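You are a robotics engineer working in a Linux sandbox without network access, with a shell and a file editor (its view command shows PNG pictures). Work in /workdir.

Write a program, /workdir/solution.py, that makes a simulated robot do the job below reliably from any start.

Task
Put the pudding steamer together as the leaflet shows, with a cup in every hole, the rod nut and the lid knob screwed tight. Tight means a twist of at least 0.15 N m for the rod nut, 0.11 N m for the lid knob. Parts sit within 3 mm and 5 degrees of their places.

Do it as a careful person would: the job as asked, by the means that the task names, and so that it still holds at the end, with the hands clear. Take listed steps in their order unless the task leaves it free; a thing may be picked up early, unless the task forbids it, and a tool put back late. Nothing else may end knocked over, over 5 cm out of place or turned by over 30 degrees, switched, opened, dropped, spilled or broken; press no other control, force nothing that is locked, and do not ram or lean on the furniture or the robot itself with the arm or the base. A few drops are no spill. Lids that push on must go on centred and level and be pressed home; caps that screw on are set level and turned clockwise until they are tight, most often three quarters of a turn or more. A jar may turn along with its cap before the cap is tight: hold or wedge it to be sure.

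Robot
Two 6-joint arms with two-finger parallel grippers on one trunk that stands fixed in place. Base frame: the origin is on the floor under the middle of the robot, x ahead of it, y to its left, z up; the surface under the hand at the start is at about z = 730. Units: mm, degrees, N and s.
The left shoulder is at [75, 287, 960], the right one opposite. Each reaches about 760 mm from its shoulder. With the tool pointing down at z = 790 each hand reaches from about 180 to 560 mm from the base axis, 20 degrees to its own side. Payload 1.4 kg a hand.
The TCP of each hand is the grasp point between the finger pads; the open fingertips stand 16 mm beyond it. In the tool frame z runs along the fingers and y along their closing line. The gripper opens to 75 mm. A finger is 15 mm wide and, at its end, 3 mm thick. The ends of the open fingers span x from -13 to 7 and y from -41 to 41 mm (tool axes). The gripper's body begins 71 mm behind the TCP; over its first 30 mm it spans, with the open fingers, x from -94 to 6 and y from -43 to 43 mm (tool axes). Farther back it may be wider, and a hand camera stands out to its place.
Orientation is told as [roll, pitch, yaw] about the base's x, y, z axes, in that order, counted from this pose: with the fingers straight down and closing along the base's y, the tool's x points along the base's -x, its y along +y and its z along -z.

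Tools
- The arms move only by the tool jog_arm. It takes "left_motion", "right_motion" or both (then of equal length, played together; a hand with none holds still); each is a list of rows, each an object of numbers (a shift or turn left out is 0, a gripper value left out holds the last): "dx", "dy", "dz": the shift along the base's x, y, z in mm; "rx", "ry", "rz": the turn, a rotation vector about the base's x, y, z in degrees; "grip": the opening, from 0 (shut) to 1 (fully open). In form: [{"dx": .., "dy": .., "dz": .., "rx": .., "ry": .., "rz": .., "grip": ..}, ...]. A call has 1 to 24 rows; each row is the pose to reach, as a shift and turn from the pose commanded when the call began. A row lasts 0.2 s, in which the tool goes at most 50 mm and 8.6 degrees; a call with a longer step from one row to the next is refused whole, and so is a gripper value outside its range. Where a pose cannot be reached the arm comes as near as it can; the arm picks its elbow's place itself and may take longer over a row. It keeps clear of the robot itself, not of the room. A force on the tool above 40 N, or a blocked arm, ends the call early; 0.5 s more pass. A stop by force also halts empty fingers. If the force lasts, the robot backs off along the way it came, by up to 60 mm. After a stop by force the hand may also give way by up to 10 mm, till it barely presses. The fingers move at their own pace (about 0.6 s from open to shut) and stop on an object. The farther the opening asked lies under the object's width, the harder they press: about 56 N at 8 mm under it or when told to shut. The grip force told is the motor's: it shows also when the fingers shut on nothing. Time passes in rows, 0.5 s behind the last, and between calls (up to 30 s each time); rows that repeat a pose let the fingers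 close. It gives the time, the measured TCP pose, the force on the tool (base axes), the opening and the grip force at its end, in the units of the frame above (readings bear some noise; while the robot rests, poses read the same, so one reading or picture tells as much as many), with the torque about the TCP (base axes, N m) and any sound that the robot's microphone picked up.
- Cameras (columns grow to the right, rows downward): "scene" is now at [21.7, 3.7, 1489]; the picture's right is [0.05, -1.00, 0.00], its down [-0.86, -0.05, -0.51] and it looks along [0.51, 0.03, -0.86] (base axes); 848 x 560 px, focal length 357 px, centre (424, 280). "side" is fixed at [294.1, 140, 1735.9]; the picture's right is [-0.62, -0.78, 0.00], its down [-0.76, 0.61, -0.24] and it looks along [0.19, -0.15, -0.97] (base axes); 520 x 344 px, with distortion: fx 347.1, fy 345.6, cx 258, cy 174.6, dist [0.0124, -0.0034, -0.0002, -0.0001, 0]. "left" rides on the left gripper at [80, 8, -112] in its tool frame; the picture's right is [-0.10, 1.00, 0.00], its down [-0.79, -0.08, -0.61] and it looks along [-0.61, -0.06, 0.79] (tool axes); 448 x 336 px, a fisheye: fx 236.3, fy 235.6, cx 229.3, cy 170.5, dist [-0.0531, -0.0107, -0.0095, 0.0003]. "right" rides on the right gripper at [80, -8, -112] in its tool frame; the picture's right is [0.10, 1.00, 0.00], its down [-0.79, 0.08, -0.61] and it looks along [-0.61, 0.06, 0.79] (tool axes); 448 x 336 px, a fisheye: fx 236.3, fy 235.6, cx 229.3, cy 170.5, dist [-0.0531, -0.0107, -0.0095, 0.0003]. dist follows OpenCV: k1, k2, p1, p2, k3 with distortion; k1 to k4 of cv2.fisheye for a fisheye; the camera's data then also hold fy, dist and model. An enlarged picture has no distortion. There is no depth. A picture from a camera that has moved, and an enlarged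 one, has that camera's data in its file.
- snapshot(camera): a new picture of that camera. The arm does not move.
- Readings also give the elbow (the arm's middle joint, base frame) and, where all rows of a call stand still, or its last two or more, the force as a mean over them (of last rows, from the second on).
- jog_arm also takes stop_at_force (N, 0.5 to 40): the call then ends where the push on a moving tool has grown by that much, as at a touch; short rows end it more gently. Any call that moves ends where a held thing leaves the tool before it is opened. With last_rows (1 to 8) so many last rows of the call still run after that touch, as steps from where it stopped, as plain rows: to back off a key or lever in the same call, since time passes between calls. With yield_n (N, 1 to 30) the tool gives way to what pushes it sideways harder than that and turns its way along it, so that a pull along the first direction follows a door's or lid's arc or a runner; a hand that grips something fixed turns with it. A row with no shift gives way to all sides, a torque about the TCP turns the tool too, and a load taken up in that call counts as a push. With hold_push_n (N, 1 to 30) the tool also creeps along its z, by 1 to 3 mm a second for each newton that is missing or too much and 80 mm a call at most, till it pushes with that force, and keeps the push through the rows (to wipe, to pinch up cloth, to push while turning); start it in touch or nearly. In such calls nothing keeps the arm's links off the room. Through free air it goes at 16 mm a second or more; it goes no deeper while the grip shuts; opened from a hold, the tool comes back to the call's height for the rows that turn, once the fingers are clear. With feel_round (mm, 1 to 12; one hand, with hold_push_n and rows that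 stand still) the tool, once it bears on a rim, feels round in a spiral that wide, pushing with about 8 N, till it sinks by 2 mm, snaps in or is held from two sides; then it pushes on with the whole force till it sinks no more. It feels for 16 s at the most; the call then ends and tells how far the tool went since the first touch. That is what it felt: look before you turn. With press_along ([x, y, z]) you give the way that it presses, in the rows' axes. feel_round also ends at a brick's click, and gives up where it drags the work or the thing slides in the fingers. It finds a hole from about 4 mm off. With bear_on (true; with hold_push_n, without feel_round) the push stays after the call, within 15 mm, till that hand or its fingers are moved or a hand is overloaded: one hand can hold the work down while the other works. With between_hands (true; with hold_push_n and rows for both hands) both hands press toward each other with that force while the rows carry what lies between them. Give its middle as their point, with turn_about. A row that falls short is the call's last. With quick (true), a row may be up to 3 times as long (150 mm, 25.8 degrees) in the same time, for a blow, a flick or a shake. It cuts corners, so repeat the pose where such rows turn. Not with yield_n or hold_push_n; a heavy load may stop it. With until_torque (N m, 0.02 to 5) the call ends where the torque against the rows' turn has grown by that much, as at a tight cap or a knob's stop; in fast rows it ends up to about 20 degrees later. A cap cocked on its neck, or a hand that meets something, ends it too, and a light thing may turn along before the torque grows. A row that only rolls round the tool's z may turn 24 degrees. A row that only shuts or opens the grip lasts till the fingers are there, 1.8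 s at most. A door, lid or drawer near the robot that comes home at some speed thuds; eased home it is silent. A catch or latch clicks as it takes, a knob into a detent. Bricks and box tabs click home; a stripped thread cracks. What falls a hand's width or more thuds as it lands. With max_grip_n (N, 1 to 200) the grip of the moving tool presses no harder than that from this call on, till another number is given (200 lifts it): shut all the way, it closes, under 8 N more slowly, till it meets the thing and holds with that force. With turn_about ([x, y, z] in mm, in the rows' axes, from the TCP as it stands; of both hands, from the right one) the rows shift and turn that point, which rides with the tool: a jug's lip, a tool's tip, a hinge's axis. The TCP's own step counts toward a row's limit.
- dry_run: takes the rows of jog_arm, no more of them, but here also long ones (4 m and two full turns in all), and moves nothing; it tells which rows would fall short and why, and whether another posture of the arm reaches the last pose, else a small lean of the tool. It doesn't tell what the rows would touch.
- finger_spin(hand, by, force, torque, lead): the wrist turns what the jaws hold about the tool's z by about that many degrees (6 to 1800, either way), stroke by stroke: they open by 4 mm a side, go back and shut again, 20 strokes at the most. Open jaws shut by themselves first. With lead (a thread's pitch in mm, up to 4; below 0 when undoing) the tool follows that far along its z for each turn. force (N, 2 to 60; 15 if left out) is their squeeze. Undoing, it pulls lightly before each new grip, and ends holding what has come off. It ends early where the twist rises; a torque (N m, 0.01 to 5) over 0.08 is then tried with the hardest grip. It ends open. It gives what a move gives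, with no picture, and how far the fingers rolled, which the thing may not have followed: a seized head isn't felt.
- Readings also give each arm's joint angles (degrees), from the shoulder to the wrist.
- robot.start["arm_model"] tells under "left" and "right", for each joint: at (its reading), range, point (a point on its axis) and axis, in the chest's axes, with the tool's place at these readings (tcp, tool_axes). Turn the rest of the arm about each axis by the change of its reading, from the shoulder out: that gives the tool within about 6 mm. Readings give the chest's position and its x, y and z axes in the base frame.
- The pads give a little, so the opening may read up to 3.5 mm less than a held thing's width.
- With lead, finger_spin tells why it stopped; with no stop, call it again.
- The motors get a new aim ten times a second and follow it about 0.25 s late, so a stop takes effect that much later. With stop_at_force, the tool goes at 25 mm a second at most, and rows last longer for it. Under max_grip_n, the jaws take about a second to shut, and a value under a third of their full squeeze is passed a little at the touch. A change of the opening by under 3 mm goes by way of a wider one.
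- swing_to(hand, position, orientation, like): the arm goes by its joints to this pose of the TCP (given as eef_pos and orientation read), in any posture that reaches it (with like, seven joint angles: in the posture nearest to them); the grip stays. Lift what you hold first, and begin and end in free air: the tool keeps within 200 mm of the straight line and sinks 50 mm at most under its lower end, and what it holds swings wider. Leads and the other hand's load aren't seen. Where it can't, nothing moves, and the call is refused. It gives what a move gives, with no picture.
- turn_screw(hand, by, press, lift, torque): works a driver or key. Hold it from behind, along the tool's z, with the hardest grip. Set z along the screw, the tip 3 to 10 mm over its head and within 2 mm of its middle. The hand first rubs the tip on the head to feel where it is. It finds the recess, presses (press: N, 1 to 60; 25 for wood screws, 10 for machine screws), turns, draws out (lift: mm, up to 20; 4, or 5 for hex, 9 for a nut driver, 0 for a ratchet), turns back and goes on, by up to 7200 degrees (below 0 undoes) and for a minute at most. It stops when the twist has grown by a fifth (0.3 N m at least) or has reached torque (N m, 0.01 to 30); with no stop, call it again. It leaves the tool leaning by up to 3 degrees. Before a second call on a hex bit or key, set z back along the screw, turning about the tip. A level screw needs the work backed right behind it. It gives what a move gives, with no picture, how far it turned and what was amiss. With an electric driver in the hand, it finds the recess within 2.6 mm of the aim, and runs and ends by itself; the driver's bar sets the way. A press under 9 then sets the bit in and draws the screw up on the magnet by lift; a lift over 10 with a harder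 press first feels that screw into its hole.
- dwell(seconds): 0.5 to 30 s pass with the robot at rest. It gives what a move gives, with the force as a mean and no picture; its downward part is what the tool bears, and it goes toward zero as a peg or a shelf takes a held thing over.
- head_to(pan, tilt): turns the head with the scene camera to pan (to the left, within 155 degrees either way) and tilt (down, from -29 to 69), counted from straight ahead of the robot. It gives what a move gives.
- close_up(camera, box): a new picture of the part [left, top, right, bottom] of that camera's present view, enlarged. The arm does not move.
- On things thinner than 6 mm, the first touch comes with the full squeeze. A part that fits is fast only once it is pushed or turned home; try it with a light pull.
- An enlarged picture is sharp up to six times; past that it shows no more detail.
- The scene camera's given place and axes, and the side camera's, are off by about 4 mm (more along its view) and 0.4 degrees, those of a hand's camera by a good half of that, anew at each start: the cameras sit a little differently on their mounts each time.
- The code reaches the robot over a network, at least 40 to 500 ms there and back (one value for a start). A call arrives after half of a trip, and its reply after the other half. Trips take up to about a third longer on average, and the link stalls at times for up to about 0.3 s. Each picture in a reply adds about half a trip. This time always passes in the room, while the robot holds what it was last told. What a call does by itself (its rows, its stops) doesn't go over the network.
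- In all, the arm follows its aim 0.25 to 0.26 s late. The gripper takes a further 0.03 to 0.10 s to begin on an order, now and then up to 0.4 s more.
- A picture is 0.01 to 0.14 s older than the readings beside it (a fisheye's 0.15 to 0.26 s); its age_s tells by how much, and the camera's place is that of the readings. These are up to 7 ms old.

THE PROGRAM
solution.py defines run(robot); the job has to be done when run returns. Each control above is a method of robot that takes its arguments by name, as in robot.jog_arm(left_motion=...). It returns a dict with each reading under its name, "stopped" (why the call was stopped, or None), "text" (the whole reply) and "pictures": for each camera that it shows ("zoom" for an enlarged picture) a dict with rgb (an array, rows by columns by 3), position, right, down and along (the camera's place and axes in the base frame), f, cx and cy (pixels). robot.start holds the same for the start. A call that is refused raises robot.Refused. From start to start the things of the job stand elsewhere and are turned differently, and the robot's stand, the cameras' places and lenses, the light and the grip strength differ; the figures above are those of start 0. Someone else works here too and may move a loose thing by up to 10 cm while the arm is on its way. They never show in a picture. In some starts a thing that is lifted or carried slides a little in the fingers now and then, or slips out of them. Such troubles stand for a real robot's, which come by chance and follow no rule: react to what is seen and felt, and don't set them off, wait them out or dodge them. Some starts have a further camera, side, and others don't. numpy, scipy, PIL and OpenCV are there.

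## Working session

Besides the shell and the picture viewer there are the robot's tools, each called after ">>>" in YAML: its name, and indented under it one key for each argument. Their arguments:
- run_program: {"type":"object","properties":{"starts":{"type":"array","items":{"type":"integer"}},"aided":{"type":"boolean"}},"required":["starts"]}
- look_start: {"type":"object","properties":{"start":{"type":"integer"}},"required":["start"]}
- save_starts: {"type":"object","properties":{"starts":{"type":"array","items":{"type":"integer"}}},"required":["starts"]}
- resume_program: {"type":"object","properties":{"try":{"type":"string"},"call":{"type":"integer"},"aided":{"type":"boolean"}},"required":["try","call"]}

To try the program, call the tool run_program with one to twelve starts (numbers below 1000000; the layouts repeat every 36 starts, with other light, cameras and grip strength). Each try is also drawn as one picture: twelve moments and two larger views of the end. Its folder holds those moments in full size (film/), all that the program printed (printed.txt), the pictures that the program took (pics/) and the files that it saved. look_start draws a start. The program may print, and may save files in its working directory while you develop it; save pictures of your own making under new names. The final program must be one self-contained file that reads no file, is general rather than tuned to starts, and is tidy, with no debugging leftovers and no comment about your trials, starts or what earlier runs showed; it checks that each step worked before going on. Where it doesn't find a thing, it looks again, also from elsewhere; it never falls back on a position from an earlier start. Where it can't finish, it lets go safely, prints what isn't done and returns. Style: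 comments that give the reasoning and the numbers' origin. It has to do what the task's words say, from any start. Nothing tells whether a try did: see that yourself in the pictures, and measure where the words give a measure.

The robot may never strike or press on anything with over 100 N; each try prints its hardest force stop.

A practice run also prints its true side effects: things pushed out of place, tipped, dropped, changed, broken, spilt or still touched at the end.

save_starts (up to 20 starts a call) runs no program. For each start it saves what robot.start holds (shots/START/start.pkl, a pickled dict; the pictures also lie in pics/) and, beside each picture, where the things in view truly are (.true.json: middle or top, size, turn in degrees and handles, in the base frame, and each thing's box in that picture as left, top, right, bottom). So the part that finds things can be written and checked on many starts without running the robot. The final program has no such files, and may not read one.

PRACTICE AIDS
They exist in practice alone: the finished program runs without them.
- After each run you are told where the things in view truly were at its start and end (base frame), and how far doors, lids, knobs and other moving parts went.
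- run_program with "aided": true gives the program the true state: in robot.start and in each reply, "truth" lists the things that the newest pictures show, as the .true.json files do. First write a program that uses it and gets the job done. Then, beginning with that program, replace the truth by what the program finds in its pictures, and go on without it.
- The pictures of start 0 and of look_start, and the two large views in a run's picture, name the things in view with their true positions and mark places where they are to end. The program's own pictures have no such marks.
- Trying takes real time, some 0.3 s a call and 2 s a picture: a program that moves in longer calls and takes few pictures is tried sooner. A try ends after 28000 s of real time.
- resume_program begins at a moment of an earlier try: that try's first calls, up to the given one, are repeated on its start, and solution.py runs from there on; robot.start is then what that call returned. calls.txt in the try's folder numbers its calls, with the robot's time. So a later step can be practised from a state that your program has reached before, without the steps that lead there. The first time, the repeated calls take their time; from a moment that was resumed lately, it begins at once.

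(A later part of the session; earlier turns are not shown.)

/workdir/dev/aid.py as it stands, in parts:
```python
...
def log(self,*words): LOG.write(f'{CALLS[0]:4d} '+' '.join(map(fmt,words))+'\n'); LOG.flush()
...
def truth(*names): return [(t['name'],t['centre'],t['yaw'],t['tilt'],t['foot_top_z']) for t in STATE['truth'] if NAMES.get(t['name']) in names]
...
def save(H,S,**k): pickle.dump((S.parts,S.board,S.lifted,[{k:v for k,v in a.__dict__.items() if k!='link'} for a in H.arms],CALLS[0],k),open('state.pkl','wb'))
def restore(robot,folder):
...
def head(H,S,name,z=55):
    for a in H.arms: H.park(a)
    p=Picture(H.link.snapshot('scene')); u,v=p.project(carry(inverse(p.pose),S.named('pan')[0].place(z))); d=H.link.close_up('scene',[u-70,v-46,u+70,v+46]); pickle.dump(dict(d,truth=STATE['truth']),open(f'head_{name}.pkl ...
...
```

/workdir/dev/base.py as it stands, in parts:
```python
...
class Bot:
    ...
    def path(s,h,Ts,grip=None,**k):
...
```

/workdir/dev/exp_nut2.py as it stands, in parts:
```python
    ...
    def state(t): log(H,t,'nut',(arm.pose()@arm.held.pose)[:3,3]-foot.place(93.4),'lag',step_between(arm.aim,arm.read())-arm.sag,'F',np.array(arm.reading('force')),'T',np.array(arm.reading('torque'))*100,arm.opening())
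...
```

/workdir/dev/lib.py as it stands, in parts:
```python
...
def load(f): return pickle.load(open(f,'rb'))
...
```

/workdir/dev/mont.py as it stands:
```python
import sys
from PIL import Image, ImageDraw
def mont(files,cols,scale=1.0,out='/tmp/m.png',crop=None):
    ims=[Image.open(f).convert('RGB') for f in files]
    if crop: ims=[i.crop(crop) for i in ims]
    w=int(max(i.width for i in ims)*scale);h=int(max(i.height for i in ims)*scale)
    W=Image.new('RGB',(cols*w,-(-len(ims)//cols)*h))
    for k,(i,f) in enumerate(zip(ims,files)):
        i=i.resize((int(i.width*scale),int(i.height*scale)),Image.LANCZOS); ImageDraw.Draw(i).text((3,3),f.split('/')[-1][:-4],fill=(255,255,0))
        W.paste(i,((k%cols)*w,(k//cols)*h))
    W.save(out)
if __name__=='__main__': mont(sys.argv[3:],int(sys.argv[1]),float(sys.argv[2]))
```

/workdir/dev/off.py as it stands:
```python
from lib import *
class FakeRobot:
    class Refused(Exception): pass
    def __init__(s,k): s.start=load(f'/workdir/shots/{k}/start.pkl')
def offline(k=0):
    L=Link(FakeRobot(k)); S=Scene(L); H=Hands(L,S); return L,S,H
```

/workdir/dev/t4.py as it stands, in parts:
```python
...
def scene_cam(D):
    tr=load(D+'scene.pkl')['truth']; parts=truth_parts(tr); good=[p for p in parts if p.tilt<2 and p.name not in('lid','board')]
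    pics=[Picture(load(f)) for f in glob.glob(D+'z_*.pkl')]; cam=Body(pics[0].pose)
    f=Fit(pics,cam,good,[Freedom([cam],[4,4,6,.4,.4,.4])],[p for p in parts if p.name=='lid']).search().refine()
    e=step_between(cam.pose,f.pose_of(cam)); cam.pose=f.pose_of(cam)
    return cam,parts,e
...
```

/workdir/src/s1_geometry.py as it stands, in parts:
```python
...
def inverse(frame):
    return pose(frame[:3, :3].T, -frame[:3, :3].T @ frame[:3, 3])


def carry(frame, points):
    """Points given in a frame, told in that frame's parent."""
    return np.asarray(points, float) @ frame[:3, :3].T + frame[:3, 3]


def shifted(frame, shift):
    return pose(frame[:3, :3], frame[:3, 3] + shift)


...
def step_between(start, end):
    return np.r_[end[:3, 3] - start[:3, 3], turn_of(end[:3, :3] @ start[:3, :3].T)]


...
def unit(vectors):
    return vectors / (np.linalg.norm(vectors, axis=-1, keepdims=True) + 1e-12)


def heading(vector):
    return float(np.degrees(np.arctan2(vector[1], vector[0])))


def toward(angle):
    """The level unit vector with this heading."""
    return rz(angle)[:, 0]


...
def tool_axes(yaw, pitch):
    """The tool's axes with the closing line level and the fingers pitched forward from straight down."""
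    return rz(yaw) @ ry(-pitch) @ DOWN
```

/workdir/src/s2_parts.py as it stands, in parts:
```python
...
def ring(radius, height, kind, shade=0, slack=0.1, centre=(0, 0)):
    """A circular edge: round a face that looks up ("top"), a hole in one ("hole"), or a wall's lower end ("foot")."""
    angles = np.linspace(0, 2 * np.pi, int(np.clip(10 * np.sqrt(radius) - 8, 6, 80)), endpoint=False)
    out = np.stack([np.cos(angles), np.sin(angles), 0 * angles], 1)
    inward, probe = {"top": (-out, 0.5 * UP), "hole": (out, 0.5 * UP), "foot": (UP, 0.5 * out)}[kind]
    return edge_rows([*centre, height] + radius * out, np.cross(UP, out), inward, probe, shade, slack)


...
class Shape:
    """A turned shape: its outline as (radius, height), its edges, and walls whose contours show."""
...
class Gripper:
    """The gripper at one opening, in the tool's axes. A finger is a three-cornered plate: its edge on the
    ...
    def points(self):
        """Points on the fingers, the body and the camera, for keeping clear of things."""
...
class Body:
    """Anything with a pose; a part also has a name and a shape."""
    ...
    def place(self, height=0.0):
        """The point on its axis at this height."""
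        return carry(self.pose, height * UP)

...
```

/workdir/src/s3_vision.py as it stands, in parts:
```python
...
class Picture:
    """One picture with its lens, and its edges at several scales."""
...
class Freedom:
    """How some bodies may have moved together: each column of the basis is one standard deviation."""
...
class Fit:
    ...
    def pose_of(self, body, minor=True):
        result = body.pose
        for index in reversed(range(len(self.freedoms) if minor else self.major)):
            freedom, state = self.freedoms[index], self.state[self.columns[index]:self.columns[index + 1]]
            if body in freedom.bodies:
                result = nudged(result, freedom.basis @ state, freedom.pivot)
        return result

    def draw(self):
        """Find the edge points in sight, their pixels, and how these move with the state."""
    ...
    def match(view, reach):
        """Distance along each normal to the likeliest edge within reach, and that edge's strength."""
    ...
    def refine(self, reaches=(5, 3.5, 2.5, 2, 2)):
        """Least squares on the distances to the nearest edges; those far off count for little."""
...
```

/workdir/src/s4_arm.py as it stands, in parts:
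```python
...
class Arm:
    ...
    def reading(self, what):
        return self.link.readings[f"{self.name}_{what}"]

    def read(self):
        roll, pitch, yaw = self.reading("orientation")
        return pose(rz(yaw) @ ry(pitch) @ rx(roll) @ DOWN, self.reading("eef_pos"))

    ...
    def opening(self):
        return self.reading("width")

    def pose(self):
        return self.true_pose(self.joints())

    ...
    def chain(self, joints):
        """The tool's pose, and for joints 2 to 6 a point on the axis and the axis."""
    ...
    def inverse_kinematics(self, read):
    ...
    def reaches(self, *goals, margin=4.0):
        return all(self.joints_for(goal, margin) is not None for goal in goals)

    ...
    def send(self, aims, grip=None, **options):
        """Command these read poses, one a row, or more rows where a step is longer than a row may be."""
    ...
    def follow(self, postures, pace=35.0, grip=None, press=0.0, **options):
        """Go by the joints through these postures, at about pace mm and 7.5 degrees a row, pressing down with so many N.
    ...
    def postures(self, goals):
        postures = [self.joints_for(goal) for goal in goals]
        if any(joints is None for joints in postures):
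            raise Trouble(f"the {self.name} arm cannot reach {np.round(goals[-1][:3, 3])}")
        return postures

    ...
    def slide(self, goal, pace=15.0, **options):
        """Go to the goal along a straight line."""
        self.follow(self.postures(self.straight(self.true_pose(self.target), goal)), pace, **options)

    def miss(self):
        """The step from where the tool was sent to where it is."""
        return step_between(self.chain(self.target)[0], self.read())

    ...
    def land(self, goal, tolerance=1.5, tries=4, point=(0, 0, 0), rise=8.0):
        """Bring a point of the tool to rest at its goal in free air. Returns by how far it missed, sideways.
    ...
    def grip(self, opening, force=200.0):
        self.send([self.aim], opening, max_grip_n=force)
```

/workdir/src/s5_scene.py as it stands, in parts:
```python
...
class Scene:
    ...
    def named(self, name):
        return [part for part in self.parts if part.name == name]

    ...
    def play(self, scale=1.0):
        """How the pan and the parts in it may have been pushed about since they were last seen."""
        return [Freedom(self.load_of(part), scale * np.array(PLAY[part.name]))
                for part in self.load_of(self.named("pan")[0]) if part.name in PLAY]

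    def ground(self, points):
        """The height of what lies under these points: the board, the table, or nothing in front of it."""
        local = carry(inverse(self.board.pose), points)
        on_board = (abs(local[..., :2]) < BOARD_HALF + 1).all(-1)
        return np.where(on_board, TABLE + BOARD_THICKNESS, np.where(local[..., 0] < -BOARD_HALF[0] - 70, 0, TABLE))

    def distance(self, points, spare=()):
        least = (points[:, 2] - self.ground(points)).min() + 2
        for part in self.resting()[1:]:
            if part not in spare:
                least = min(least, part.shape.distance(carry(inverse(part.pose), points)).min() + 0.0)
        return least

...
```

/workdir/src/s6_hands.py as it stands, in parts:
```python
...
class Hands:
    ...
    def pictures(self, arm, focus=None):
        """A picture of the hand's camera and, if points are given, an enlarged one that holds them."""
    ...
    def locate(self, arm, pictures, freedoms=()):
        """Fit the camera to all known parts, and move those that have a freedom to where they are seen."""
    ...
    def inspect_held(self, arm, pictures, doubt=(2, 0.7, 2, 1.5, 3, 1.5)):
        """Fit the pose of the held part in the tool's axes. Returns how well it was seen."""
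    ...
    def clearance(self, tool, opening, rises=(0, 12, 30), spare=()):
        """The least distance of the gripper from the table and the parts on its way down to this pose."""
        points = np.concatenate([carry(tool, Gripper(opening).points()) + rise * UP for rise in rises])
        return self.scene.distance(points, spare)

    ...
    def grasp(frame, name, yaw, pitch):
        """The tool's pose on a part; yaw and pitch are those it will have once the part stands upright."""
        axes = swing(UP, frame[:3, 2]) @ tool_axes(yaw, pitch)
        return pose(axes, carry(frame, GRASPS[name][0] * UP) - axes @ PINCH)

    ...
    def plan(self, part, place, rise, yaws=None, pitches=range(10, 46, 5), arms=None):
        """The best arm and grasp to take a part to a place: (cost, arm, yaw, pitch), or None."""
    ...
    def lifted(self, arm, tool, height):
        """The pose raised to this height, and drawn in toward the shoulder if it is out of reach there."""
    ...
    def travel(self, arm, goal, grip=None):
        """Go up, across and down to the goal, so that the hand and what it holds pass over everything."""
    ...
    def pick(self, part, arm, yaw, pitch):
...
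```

View /tmp/m.png

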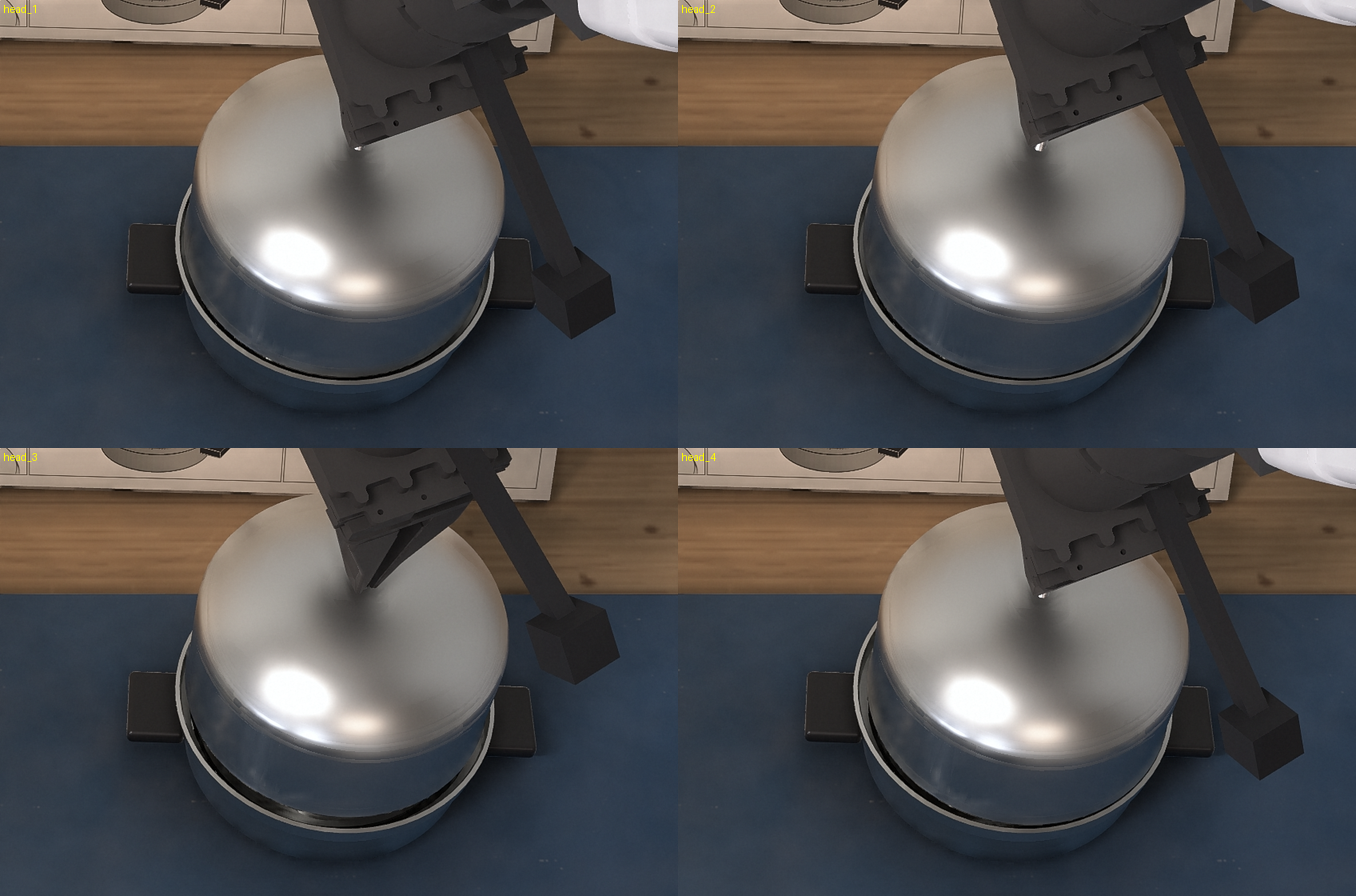

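```bash
cd /workdir/dev; cat > lidfit.py <<'E'
from lib import *
import glob
from t4 import scene_cam
data=[]
for D in sorted(glob.glob('../runs/009*/')+glob.glob('../runs/010*/'))[:7]:
    cam,parts,e=scene_cam(D); data.append(([Picture(load(D+'z_lid.pkl'))],cam,[p for p in parts if p.name=='lid'][0],[],[],None))
for f in ['021_start10/'+n for n in ('001','003','004','005','015')]+['022_start10/'+n for n in ('001','002','008','009','015','016','022','023')]:
    d=load(glob.glob('../runs/'+f+'_locate.pkl')[0]); cam=Body(d['camfit']); parts=[Body(q,n) for n,p,q,_ in d['parts']]
    lid=[p for p in parts if p.name=='lid'][0]; t=[t for t in d['truth'] if t['name']=='domed lid'][0]
    lid.pose=pose(place=[*t['centre'][:2],742 if t['centre'][2]<800 else 776]); 
    others=[p for p in parts if p is not lid and (p.name in('board','pan') or t['centre'][2]<800)]
    for p in others:
        if p.name=='pan': p.pose=pose(p.pose[:3,:3],[*[t for t in d['truth'] if t['name']=='steamer pan'][0]['centre'][:2],742]) if any(t['name']=='steamer pan' for t in d['truth']) else p.pose
    scr=[Body(d['camfit']@inverse(d['cam'])@p,n,Gripper(2*h) if n is None else None) for n,p,h in d['screens']]
    data.append(([Picture(p) for p in d['pics']],cam,lid,others,scr,f))
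pickle.dump([([p for p in x[0]],)+x[1:] for x in data],open('/tmp/liddata.pkl','wb'))
E
python3 lidfit.py; cat > lidfit2.py <<'E'
from lib import *
data=load('/tmp/liddata.pkl')
def mk(dome): return Shape(list(dome)+[(3,98),(0,98)],[ring(*dome[0],'foot',0,.4),ring(2.8,98,'top',0,.2)],[(dome[0],dome[1],0,.4),((3,87.5),(3,97.5),0,.1)],dome=dome)
from scipy.interpolate import PchipInterpolator as PI
D=np.array(DOME[1:],float); s=np.r_[0,np.cumsum(np.linalg.norm(np.diff(D,axis=0),axis=1))]
ss=np.array([0,3,6,10,15,21,28,36,46,58,72,s[-1]]); dome=np.r_[[DOME[0]],np.c_[PI(s,D[:,0])(ss),PI(s,D[:,1])(ss)]]
for it in range(7):
    nrm=unit(np.array([[dz,-dr] for dr,dz in np.r_[dome[1:2]-dome[:1],dome[2:]-dome[:-2],dome[-1:]-dome[-2:-1]]])); gaps=[[] for _ in dome]; sh=mk(dome); offs=[]
    for pics,cam,lid,others,scr,name in data:
        lid.shape=sh
        f=Fit(pics,cam,[lid]+others,[Freedom([lid],[.5,.5,1e-3,0,0,0]),Freedom([cam]+scr,np.array([.5,.5,.5,.1,.1,.1])*(1 if name else .01),lid.place(90))],scr,[Freedom([p],KNOWN) for p in others]).refine((4,3,2.5)); f.draw(); P=f.pose_of(lid); offs.append(f.state[:2]*.5)
        for v in f.views[-1:]:
            gap,st=f.match(v,np.full(len(v['pixels']),5. if it<3 else 3.)); G=np.einsum('ni,nij->nj',v['normal'],v['motion'])[:,:3]/[.5,.5,1e-3]; L=carry(inverse(P),v['edges'][:,PLACE]); out=unit(L*[1,1,0])
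            for g,s_,Gi,l,o,ow in zip(gap,st,G,L,out,v['owner']):
                if ow or np.hypot(l[0],l[1])<5: continue
                k=np.argmin(abs(dome[:,1]-l[2]))
                if abs(dome[k,1]-l[2])>.01: k=1 if l[2]>30 else 0
                if s_>3: gaps[k].append((g/(Gi@(o*nrm[k,0]+UP*nrm[k,1])),name is not None,abs(l[2]-1)<.01))
    d=np.array([np.median([x[0] for x in g]) if len(g)>5 else 0 for g in gaps]); dome[:-1]+=d[:-1,None]*nrm[:-1]*.8
    print([len(g) for g in gaps],d)
for h in (0,1): print(h,np.array([np.median([x[0] for x in g if x[1]==h] or [9]) for g in gaps]),[sum(x[1]==h for x in g) for g in gaps])
print('foot',[np.median([x[0] for x in gaps[0] if x[1]==h and x[2]==r]) for h in (0,1) for r in (0,1)])
print(dome.round(1).tolist()); print(np.array(offs).T)
E
python3 lidfit2.py
```

```text
[604, 566, 110, 272, 204, 7, 24, 22, 0, 0, 0, 0, 0] [ 0.06 -0.15 -0.21  0.19 -0.05 -0.55 -0.75  0.07  0.    0.    0.    0.    0.  ]
[604, 574, 35, 386, 192, 11, 30, 53, 0, 0, 0, 0, 0] [ 0.09 -0.19 -0.04  0.05 -0.07 -0.04  0.02 -0.16  0.    0.    0.    0.    0.  ]
[604, 558, 40, 420, 175, 17, 13, 43, 0, 0, 0, 0, 0] [ 0.08 -0.17 -0.01 -0.01 -0.06 -0.09 -0.05 -0.13  0.    0.    0.    0.    0.  ]
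[605, 519, 63, 427, 163, 20, 4, 39, 0, 0, 0, 0, 0] [-0.01 -0.1  -0.02  0.   -0.06 -0.07  0.   -0.02  0.    0.    0.    0.    0.  ]
[607, 511, 76, 436, 157, 24, 0, 37, 0, 0, 0, 0, 0] [-0.06 -0.06 -0.05  0.   -0.04 -0.06  0.   -0.01  0.    0.    0.    0.    0.  ]
[610, 508, 73, 450, 149, 27, 6, 36, 0, 0, 0, 0, 0] [-0.07 -0.05  0.01  0.01 -0.03 -0.01 -0.04  0.01  0.    0.    0.    0.    0.  ]
[611, 504, 82, 459, 144, 26, 6, 38, 0, 0, 0, 0, 0] [-0.09 -0.03  0.02  0.01 -0.02 -0.01 -0.02 -0.06  0.    0.    0.    0.    0.  ]
0 [ 0.18 -1.92  1.74 -0.1   9.    9.    9.    9.    9.    9.    9.    9.    9.  ] [252, 189, 35, 206, 0, 0, 0, 0, 0, 0, 0, 0, 0]
1 [-0.16  0.08 -0.07  0.08 -0.02 -0.01 -0.02 -0.06  9.    9.    9.    9.    9.  ] [359, 315, 47, 253, 144, 26, 6, 38, 0, 0, 0, 0, 0]
foot [np.float64(-0.1255185984204939), np.float64(0.48859368892249816), np.float64(-0.15352674380359246), np.float64(-0.16987994701343784)]
[[75.9, 1.0], [73.6, 58.9], [72.9, 61.8], [71.8, 64.5], [68.7, 66.8], [64.1, 69.1], [59.0, 72.1], [52.9, 75.6], [45.6, 79.0], [36.2, 82.1], [24.5, 84.9], [10.6, 86.6], [3.0, 87.0]]
[[ 0.03 -0.24 -0.08 -0.27 -0.43 -0.27 -0.21  0.24  0.05  0.04 -0.12  0.48 -0.05 -0.43 -0.11 -0.16 -1.1  -1.08 -0.14 -0.4 ]
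 [ 0.   -0.05 -0.07 -0.09 -0.2  -0.06 -0.02 -0.33 -0.03  0.3  -0.55  0.03 -0.18 -0.3  -0.09 -0.01 -0.26 -0.24 -0.22 -0.23]]
```

```bash
cd /workdir; python3 - <<'E'
s=open('src/s5_scene.py').read()
s=s.replace('''        least = (points[:, 2] - self.ground(points)).min() + 2
''','''        least = (points[:, 2] - self.ground(points)).min() + 2
        # The robot itself: the shelf that carries its arms ends at x = 160, and each arm turns on a post.
        least = min(least, points[:, 0].min() - 160, np.hypot(points[:, 0] - 60, abs(points[:, 1]) - 300).min() - 90)
''')
open('src/s5_scene.py','w').write(s)
E
cat > solution.py <<'E'
import sys; sys.path.insert(0,'/workdir/dev')
from aid import *
def run(robot):
    L,S,H,k=restore(robot,'022_start10')
    pan,foot,tube,flat,nut,lid,knob=(S.named(n)[0] for n in ('pan','footed tier','tube','flat tier','nut','lid','knob'))
    lid.pose=pose(place=[487,-123,776]); pan.pose=pose(rz(87),[487,-123,742]); arm=H.arms[0]; out=heading(lid.place()-arm.shoulder)
    for i,(dist,z,pitch) in enumerate(((60,900,50),(110,870,55),(110,840,55))):
        H.travel(arm,pose(tool_axes(out,pitch),lid.place()*[1,1,0]-dist*toward(out)+z*UP),75); pics=H.pictures(arm,carry(lid.pose,np.r_[ring(76,0,'top'),ring(60,90,'top')][:,PLACE])); H.locate(arm,pics,S.play(.5))
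    arm=H.arms[1]; fn=lambda:lid.place(87); c,arm,yaw,pitch=H.plan(knob,fn(),40); log(H,'plan',c,arm.name,yaw,pitch)
    H.pick(knob,arm,yaw,pitch); out=heading(lid.place()-arm.shoulder); ty=heading(inverse(arm.held.pose)[:3,1])-90; A=70; yaw=out+A-ty
    goal=lambda h,a=0: pose(rz(yaw+a),lid.place(98)+h*UP)@inverse(arm.held.pose)
    focus=lambda h: np.r_[carry(pose(place=lid.place(98+h)),knob.shape.edges[::3,PLACE]),carry(pose(place=lid.place(80)),knob.shape.edges[::3,PLACE])]
    def look(h):
        pics=H.pictures(arm,focus(h)); b=arm.held.pose; H.inspect_held(arm,pics); log(H,'held moved',step_between(b,arm.held.pose)); b=lid.pose; H.locate(arm,pics,S.play()); log(H,'stack moved',step_between(b,lid.pose),'at',(arm.pose()@arm.held.pose)[:3,3]-lid.place(98),truth('knob','lid'))
    def state(t): log(H,t,'miss',arm.miss(),'F',np.array(arm.reading('force')),'Tz',arm.reading('torque')[2],arm.opening(),[(x[0][:5],x[2],x[4][0]) for x in truth('knob','lid')])
    H.travel(arm,goal(25)); arm.land(goal(14),2,3); look(14)
    log(H,'land',arm.land(goal(4),.7,8,arm.held.place())); look(4); log(H,'land',arm.land(goal(3),.7,8,arm.held.place())); state('above')
    for h in (-2,-6): arm.slide(goal(h),4.); state(f'h{h}')
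    arm.slide(goal(-4),press=4); state('press'); look(-4)
    arm.follow(arm.postures([goal(-4,-a) for a in np.linspace(0,140,15)]),press=4); state('turned')
    knob.pose=pose(place=lid.place(94)); knob.on=lid; arm.held=None; S.lifted.remove(knob)
    goal=lambda a,h=0: shifted(H.grasp(knob.pose,'knob',out+a,15),h*UP)
    for s in range(25):
        arm.grip(45); arm.follow(arm.postures([goal(a,3) for a in np.linspace(-70,70,15)]+[goal(70)]))
        pics=H.pictures(arm,carry(knob.pose,knob.shape.edges[::3,PLACE])); f=H.locate(arm,pics,S.play()+[Freedom([knob],[0,0,1,0,0,0])])
        log(H,'seen',s,lid.place()-pan.place(),'gap',knob.place()[2]-lid.place(87)[2],truth('knob','lid'))
        if knob.place()[2]-lid.place(87)[2]<1.0: break
        arm.slide(goal(70),grip=0,max_grip_n=20); arm.grip(0,20)
        arm.follow(arm.postures([goal(a) for a in np.linspace(70,-70,15)]),press=4); state('turned'); knob.pose=shifted(knob.pose,-.4*UP)
    save(H,S); log(H,'saved')
    for P in (15,15,15):
        arm.slide(goal(70),grip=0,max_grip_n=200); arm.grip(0,200); arm.slide(goal(70),press=P); state('press'); n=0
        for a in np.arange(60,-71,-10):
            arm.follow(arm.postures([goal(a)]),press=P); state(f'a{a}'); n+=arm.reading('torque')[2]>.13
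            if n>3: break
        arm.follow(arm.postures([goal(a)])); arm.grip(45); arm.follow(arm.postures([goal(b,3) for b in np.linspace(a,70,15)]+[goal(70)]))
        pics=H.pictures(arm,carry(knob.pose,knob.shape.edges[::3,PLACE])); f=H.locate(arm,pics,S.play()+[Freedom([knob],[0,0,1,0,0,0])]); log(H,'seen',lid.place()-pan.place(),'gap',knob.place()[2]-lid.place(87)[2],truth('knob','lid'))
        if n>3: break
    head(H,S,'knob')
E
```

```text
(no output)
```

>>> resume_program:
  try: "022_start10"
  call: 799
  aided: true

```text
start 10: the program crashed; ended at 1236 s after 22 calls; force stops 0; side effects: dome knob is still touched; picture: runs/023_start10/film.png
truly, at the start (base frame, mm): steamer pan middle [490.0, -120.0, 765.0], turned -90.0 degrees; footed tier middle [323.0, -110.0, 788.0], turned -90.0 degrees; spacer tube middle [322.0, -235.0, 762.0], turned 59.0 degrees; flat tier middle [490.0, -342.0, 750.0], turned -90.0 degrees; pudding cup middle [282.0, 163.0, 758.0], turned 90.0 degrees; pudding cup middle [282.0, 82.0, 758.0], turned 90.0 degrees; pudding cup middle [282.0, 1.0, 758.0], turned 90.0 degrees; pudding cup middle [344.0, 159.0, 758.0], turned -85.0 degrees; pudding cup middle [373.0, 90.0, 758.0], turned -179.0 degrees; pudding cup middle [363.0, 1.0, 758.0], turned 90.0 degrees; domed lid middle [501.0, 83.0, 791.0], turned -97.0 degrees; rod nut middle [217.0, -326.0, 742.0], turned 79.0 degrees; lid knob middle [225.0, -219.0, 744.0], turned -11.0 degrees; steamer board middle [415.0, -120.0, 741.0], turned -90.0 degrees; green t-shirt middle [386.0, 340.0, 760.0], its own corners (two of the hem, then the upper outer ends) [[407.0, 385.0, 736.0], [373.0, 333.0, 761.0], [475.0, 429.0, 736.0], [303.0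, 370.0, 735.0]], the middle of its top edge [483.0, 260.0, 737.0], 20% lying open; folded maroon t-shirt middle [435.0, -573.0, 761.0], turned -89.0 degrees
truly, at the end (base frame, mm): steamer pan middle [487.0, -123.0, 765.0], turned -93.0 degrees; domed lid middle [487.0, -123.0, 825.0], turned -114.0 degrees; lid knob middle [226.0, -219.0, 779.0], turned -11.0 degrees; steamer board middle [415.0, -120.0, 741.0], turned -90.0 degrees; folded maroon t-shirt middle [435.0, -573.0, 761.0], turned -89.0 degrees; folded grey t-shirt middle [443.0, -568.0, 740.0], turned -91.0 degrees
Traceback (most recent call last):
  File "solution.py", line 16, in run
    H.travel(arm,goal(25)); arm.land(goal(14),2,3); look(14)
    ~~~~~~~~^^^^^^^^^^^^^^
  File "/workdir/src/s6_hands.py", line 148, in travel
    falling = arm.postures(arm.straight(goal, last))[::-1]
              ~~~~~~~~~~~~^^^^^^^^^^^^^^^^^^^^^^^^^^
  File "/workdir/src/s4_arm.py", line 204, in postures
    raise Trouble(f"the {self.name} arm cannot reach {np.round(goals[-1][:3, 3])}")
lib.Trouble: the left arm cannot reach [435. -75. 927.]
```

```bash
cd /workdir; cut -c1-230 runs/023_start10/log.txt | awk '!/_locate/ || NR<22'; cat runs/023_start10/printed.txt
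```

```text
 802 001_locate left cam [0.6 0.0 -0.9 -0.1 -0.3 -0.2] boar:35:0.94 pan:86:0.94 lid:210:0.70
 805 002_locate left cam [0.5 0.9 0.8 0.1 -0.1 0.0] boar:47:1.00 pan:141:0.77 lid:142:0.70
 808 003_locate left cam [-0.5 0.1 0.1 -0.0 0.1 -0.1] boar:47:0.89 pan:134:0.75 lid:122:0.57
 808 plan 8.72 left -147.37 40
 812 004_locate left cam [1.5 0.3 0.8 -0.1 0.2 -0.0] boar:32:1.00 knob:188:0.71
 817 005_locate left cam [-0.6 -0.4 0.2 0.1 0.0 -0.1] boar:31:1.00 knob:186:0.53
 817 at grasp [-0.9 -1.3 -0.1 -0.3 0.0 -0.1]
 818 gripped 31.00 21.30 [-1.7 -0.5 -3.7 0.1 0.3 -0.3]
 821 006_held left knob:142:0.54
 821 lifted 31.00 0.54 [-0.3 -0.0 -0.1 0.2 0.2 -0.1] sag [-0.3 -0.9 -3.1 -0.0 0.3 -0.2]
Traceback (most recent call last):
  File "solution.py", line 16, in run
    H.travel(arm,goal(25)); arm.land(goal(14),2,3); look(14)
    ~~~~~~~~^^^^^^^^^^^^^^
  File "/workdir/src/s6_hands.py", line 148, in travel
    falling = arm.postures(arm.straight(goal, last))[::-1]
              ~~~~~~~~~~~~^^^^^^^^^^^^^^^^^^^^^^^^^^
  File "/workdir/src/s4_arm.py", line 204, in postures
    raise Trouble(f"the {self.name} arm cannot reach {np.round(goals[-1][:3, 3])}")
lib.Trouble: the left arm cannot reach [435. -75. 927.]
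```

```bash
cd /workdir; python3 - <<'E'
s=open('src/s4_arm.py').read()
s=s.replace('''        self.send([self.aim], opening, max_grip_n=force)''','''        """Open or shut the fingers. The command gives up its lead, or the jolt would let the joints creep on."""
        self.send([self.chain(self.target)[0]], opening, max_grip_n=force)''')
open('src/s4_arm.py','w').write(s)
E
cd dev; cat > t11.py <<'E'
from off import *
L,S,H=offline(10); st=load('../runs/022_start10/state.pkl'); S.parts,S.board=st[:2]
for a,d in zip(H.arms,st[3]): a.__dict__.update(d)
knob=S.named('knob')[0]; arm=H.arms[1]; out=heading(knob.place()-arm.shoulder)
for pitch in range(-30,46,15):
    row=[]
    for aside in range(-105,106,30):
        t=H.grasp(knob.pose,'knob',out+aside,pitch); j=arm.inverse_kinematics(t)
        row.append('%d%d %3.0f'%(arm.reaches(t,margin=3),arm.reaches(shifted(t,45*UP),margin=3),H.clearance(t,48,spare=[knob]))+' '+str(j[1:4].round().astype(int)))
    print(pitch,' | '.join(row))
print(load('../shots/10/start.pkl')['arm_model']['right'])
E
python3 t11.py | cut -c1-1500; cd ../runs/023_start10;  rm -f /tmp/m*.png; python3 ../../dev/mont.py 1 1.2 00[1235]_locate.jpg
```

```text
-30 11  -1 [ 28 150  15] | 11  -1 [ 35 134  33] | 11   3 [ 41 122  44] | 11   3 [ 44 116  50] | 11   1 [ 44 116  50] | 11  -1 [ 41 122  44] | 11 -10 [ 35 134  33] | 11 -63 [ 28 150  15]
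-15 11  -0 [ 16 156  12] | 11  -0 [ 23 144  22] | 11  -5 [ 27 135  30] | 11  -4 [ 30 131  34] | 11  -0 [ 30 131  34] | 11  -0 [ 27 135  30] | 11  -7 [ 23 144  22] | 11 -52 [ 16 156  12]
0 11   1 [  9 157  14] | 11 -16 [ 13 152  15] | 11 -35 [ 15 148  17] | 11 -35 [ 17 146  18] | 11 -23 [ 17 146  18] | 11   1 [ 15 148  17] | 11  -2 [ 13 152  15] | 11 -35 [  9 157  14]
15 11   0 [  9 154  21] | 11 -39 [  7 157  12] | 11 -67 [  6 159   5] | 11 -69 [  5 160   0] | 11 -49 [  5 160   0] | 11   0 [  6 159   5] | 11   0 [  7 157  12] | 11 -22 [  9 154  21]
30 00  -0 [ 17 147  31] | 11 -55 [  9 157  14] | 11 -91 [  2 168  -7] | 01 -94 [ -1 175 -22] | 01 -68 [ -1 175 -22] | 11  -7 [  2 168  -7] | 11  -0 [  9 157  14] | 00  -5 [ 17 147  31]
45 00  -0 [ 29 137  45] | 11 -65 [ 19 153  22] | 01 -105 [  9 172 -16] | 00 -108 [ 28 188 -77] | 00 -79 [ 28 188 -77] | 11 -11 [  9 172 -16] | 11  -0 [ 19 153  22] | 00  -0 [ 29 137  45]
{'at': [8.33, 3.11, 0.0, 95.65, 81.17, 89.77, 8.45], 'range': [[-148.0, 173.0], [-88.0, 118.0], [0.0, 0.0], [2.0, 175.0], [-88.0, 88.0], [2.0, 178.0], [-118.0, 118.0]], 'point': [[60.0, -300.0, -40.9], [79.8, -297.1, 0.0], [79.8, -297.1, 0.0], [94.0, -295.0, 263.6], [342.6, -258.6, 285.6], [381.8, -252.9, 211.6], [342.7, -258.5, 176.3]], 'axis': [[0.0, 0.0, 1.0], [-0.1448, 0.9895, 0.0], [0.0, 0.0, 0.0], [-0.1448, 0.9895, 0.0], [-0.1448, 0.9895, 0.0], [-0.9895, -0.1448, -0.0011], [0.0005, 0.0041, -1.0]], 'slides': [False, False, False, False, False, False, False], 'tcp': [298.8, -257.8, 45.3], 'tool_axes': [[-1.0, 0.0022, -0.0005], [0.0022, 1.0, 0.0041], [0.0005, 0.0041, -1.0]]}
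```

View /tmp/m.png

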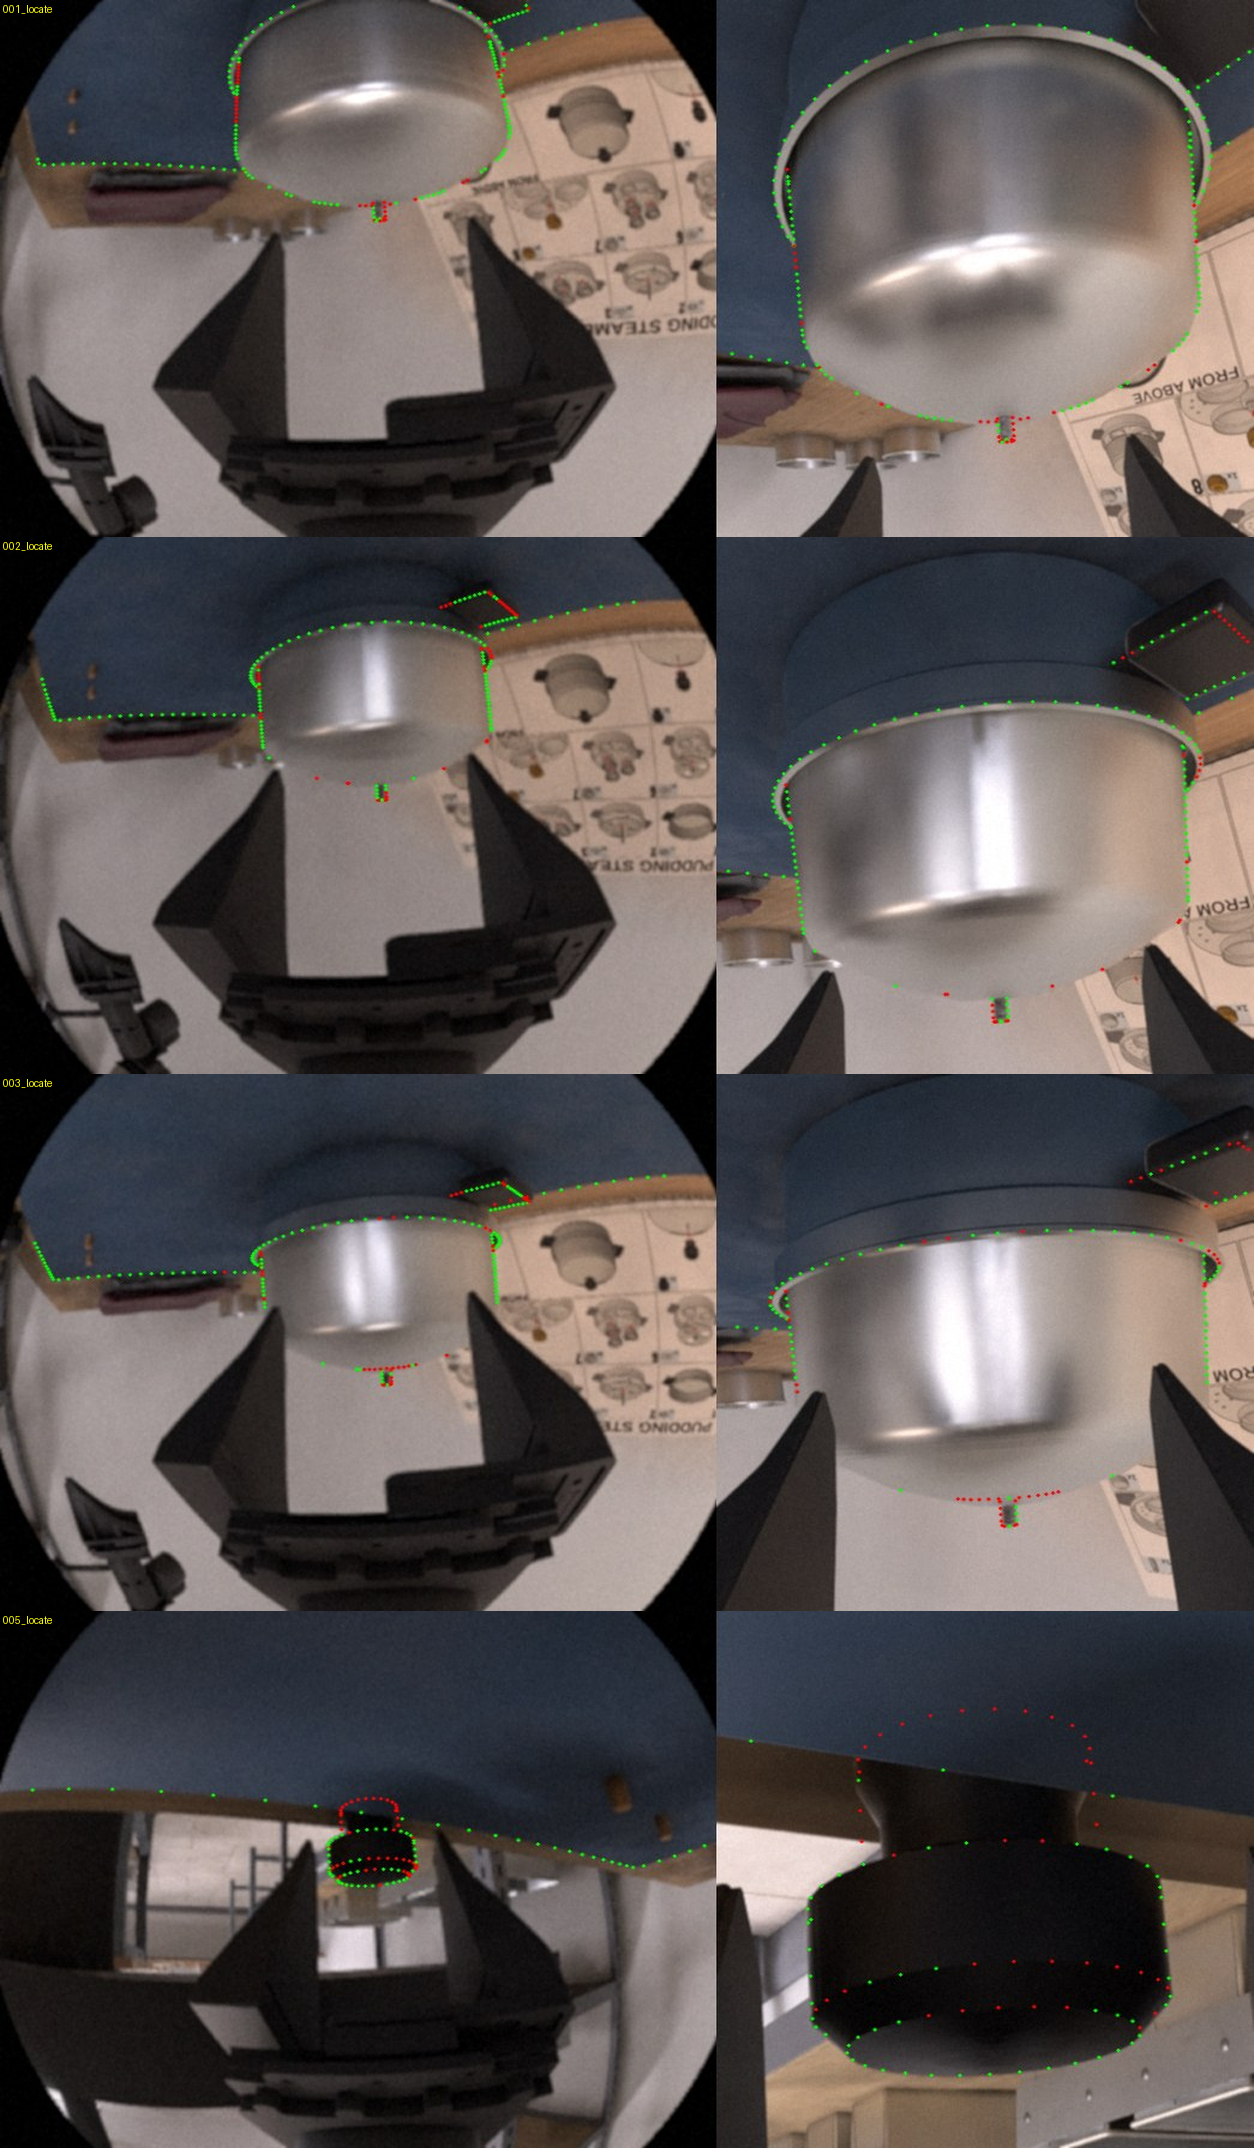

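```bash
cd /workdir/runs; rm -f /tmp/m*.png; python3 ../dev/mont.py 2 1.0 010_start16/tile[0-3].png; python3 - <<'E'
import sys; sys.path.insert(0,'/workdir/dev')
from mont import mont
mont([f'/workdir/runs/010_start{k}/scene.png' for k in (1,3,8,12,15,17,18,19)],2,1.3,'/tmp/m2.png',(130,110,730,380))
E
```

```text
(no output)
```

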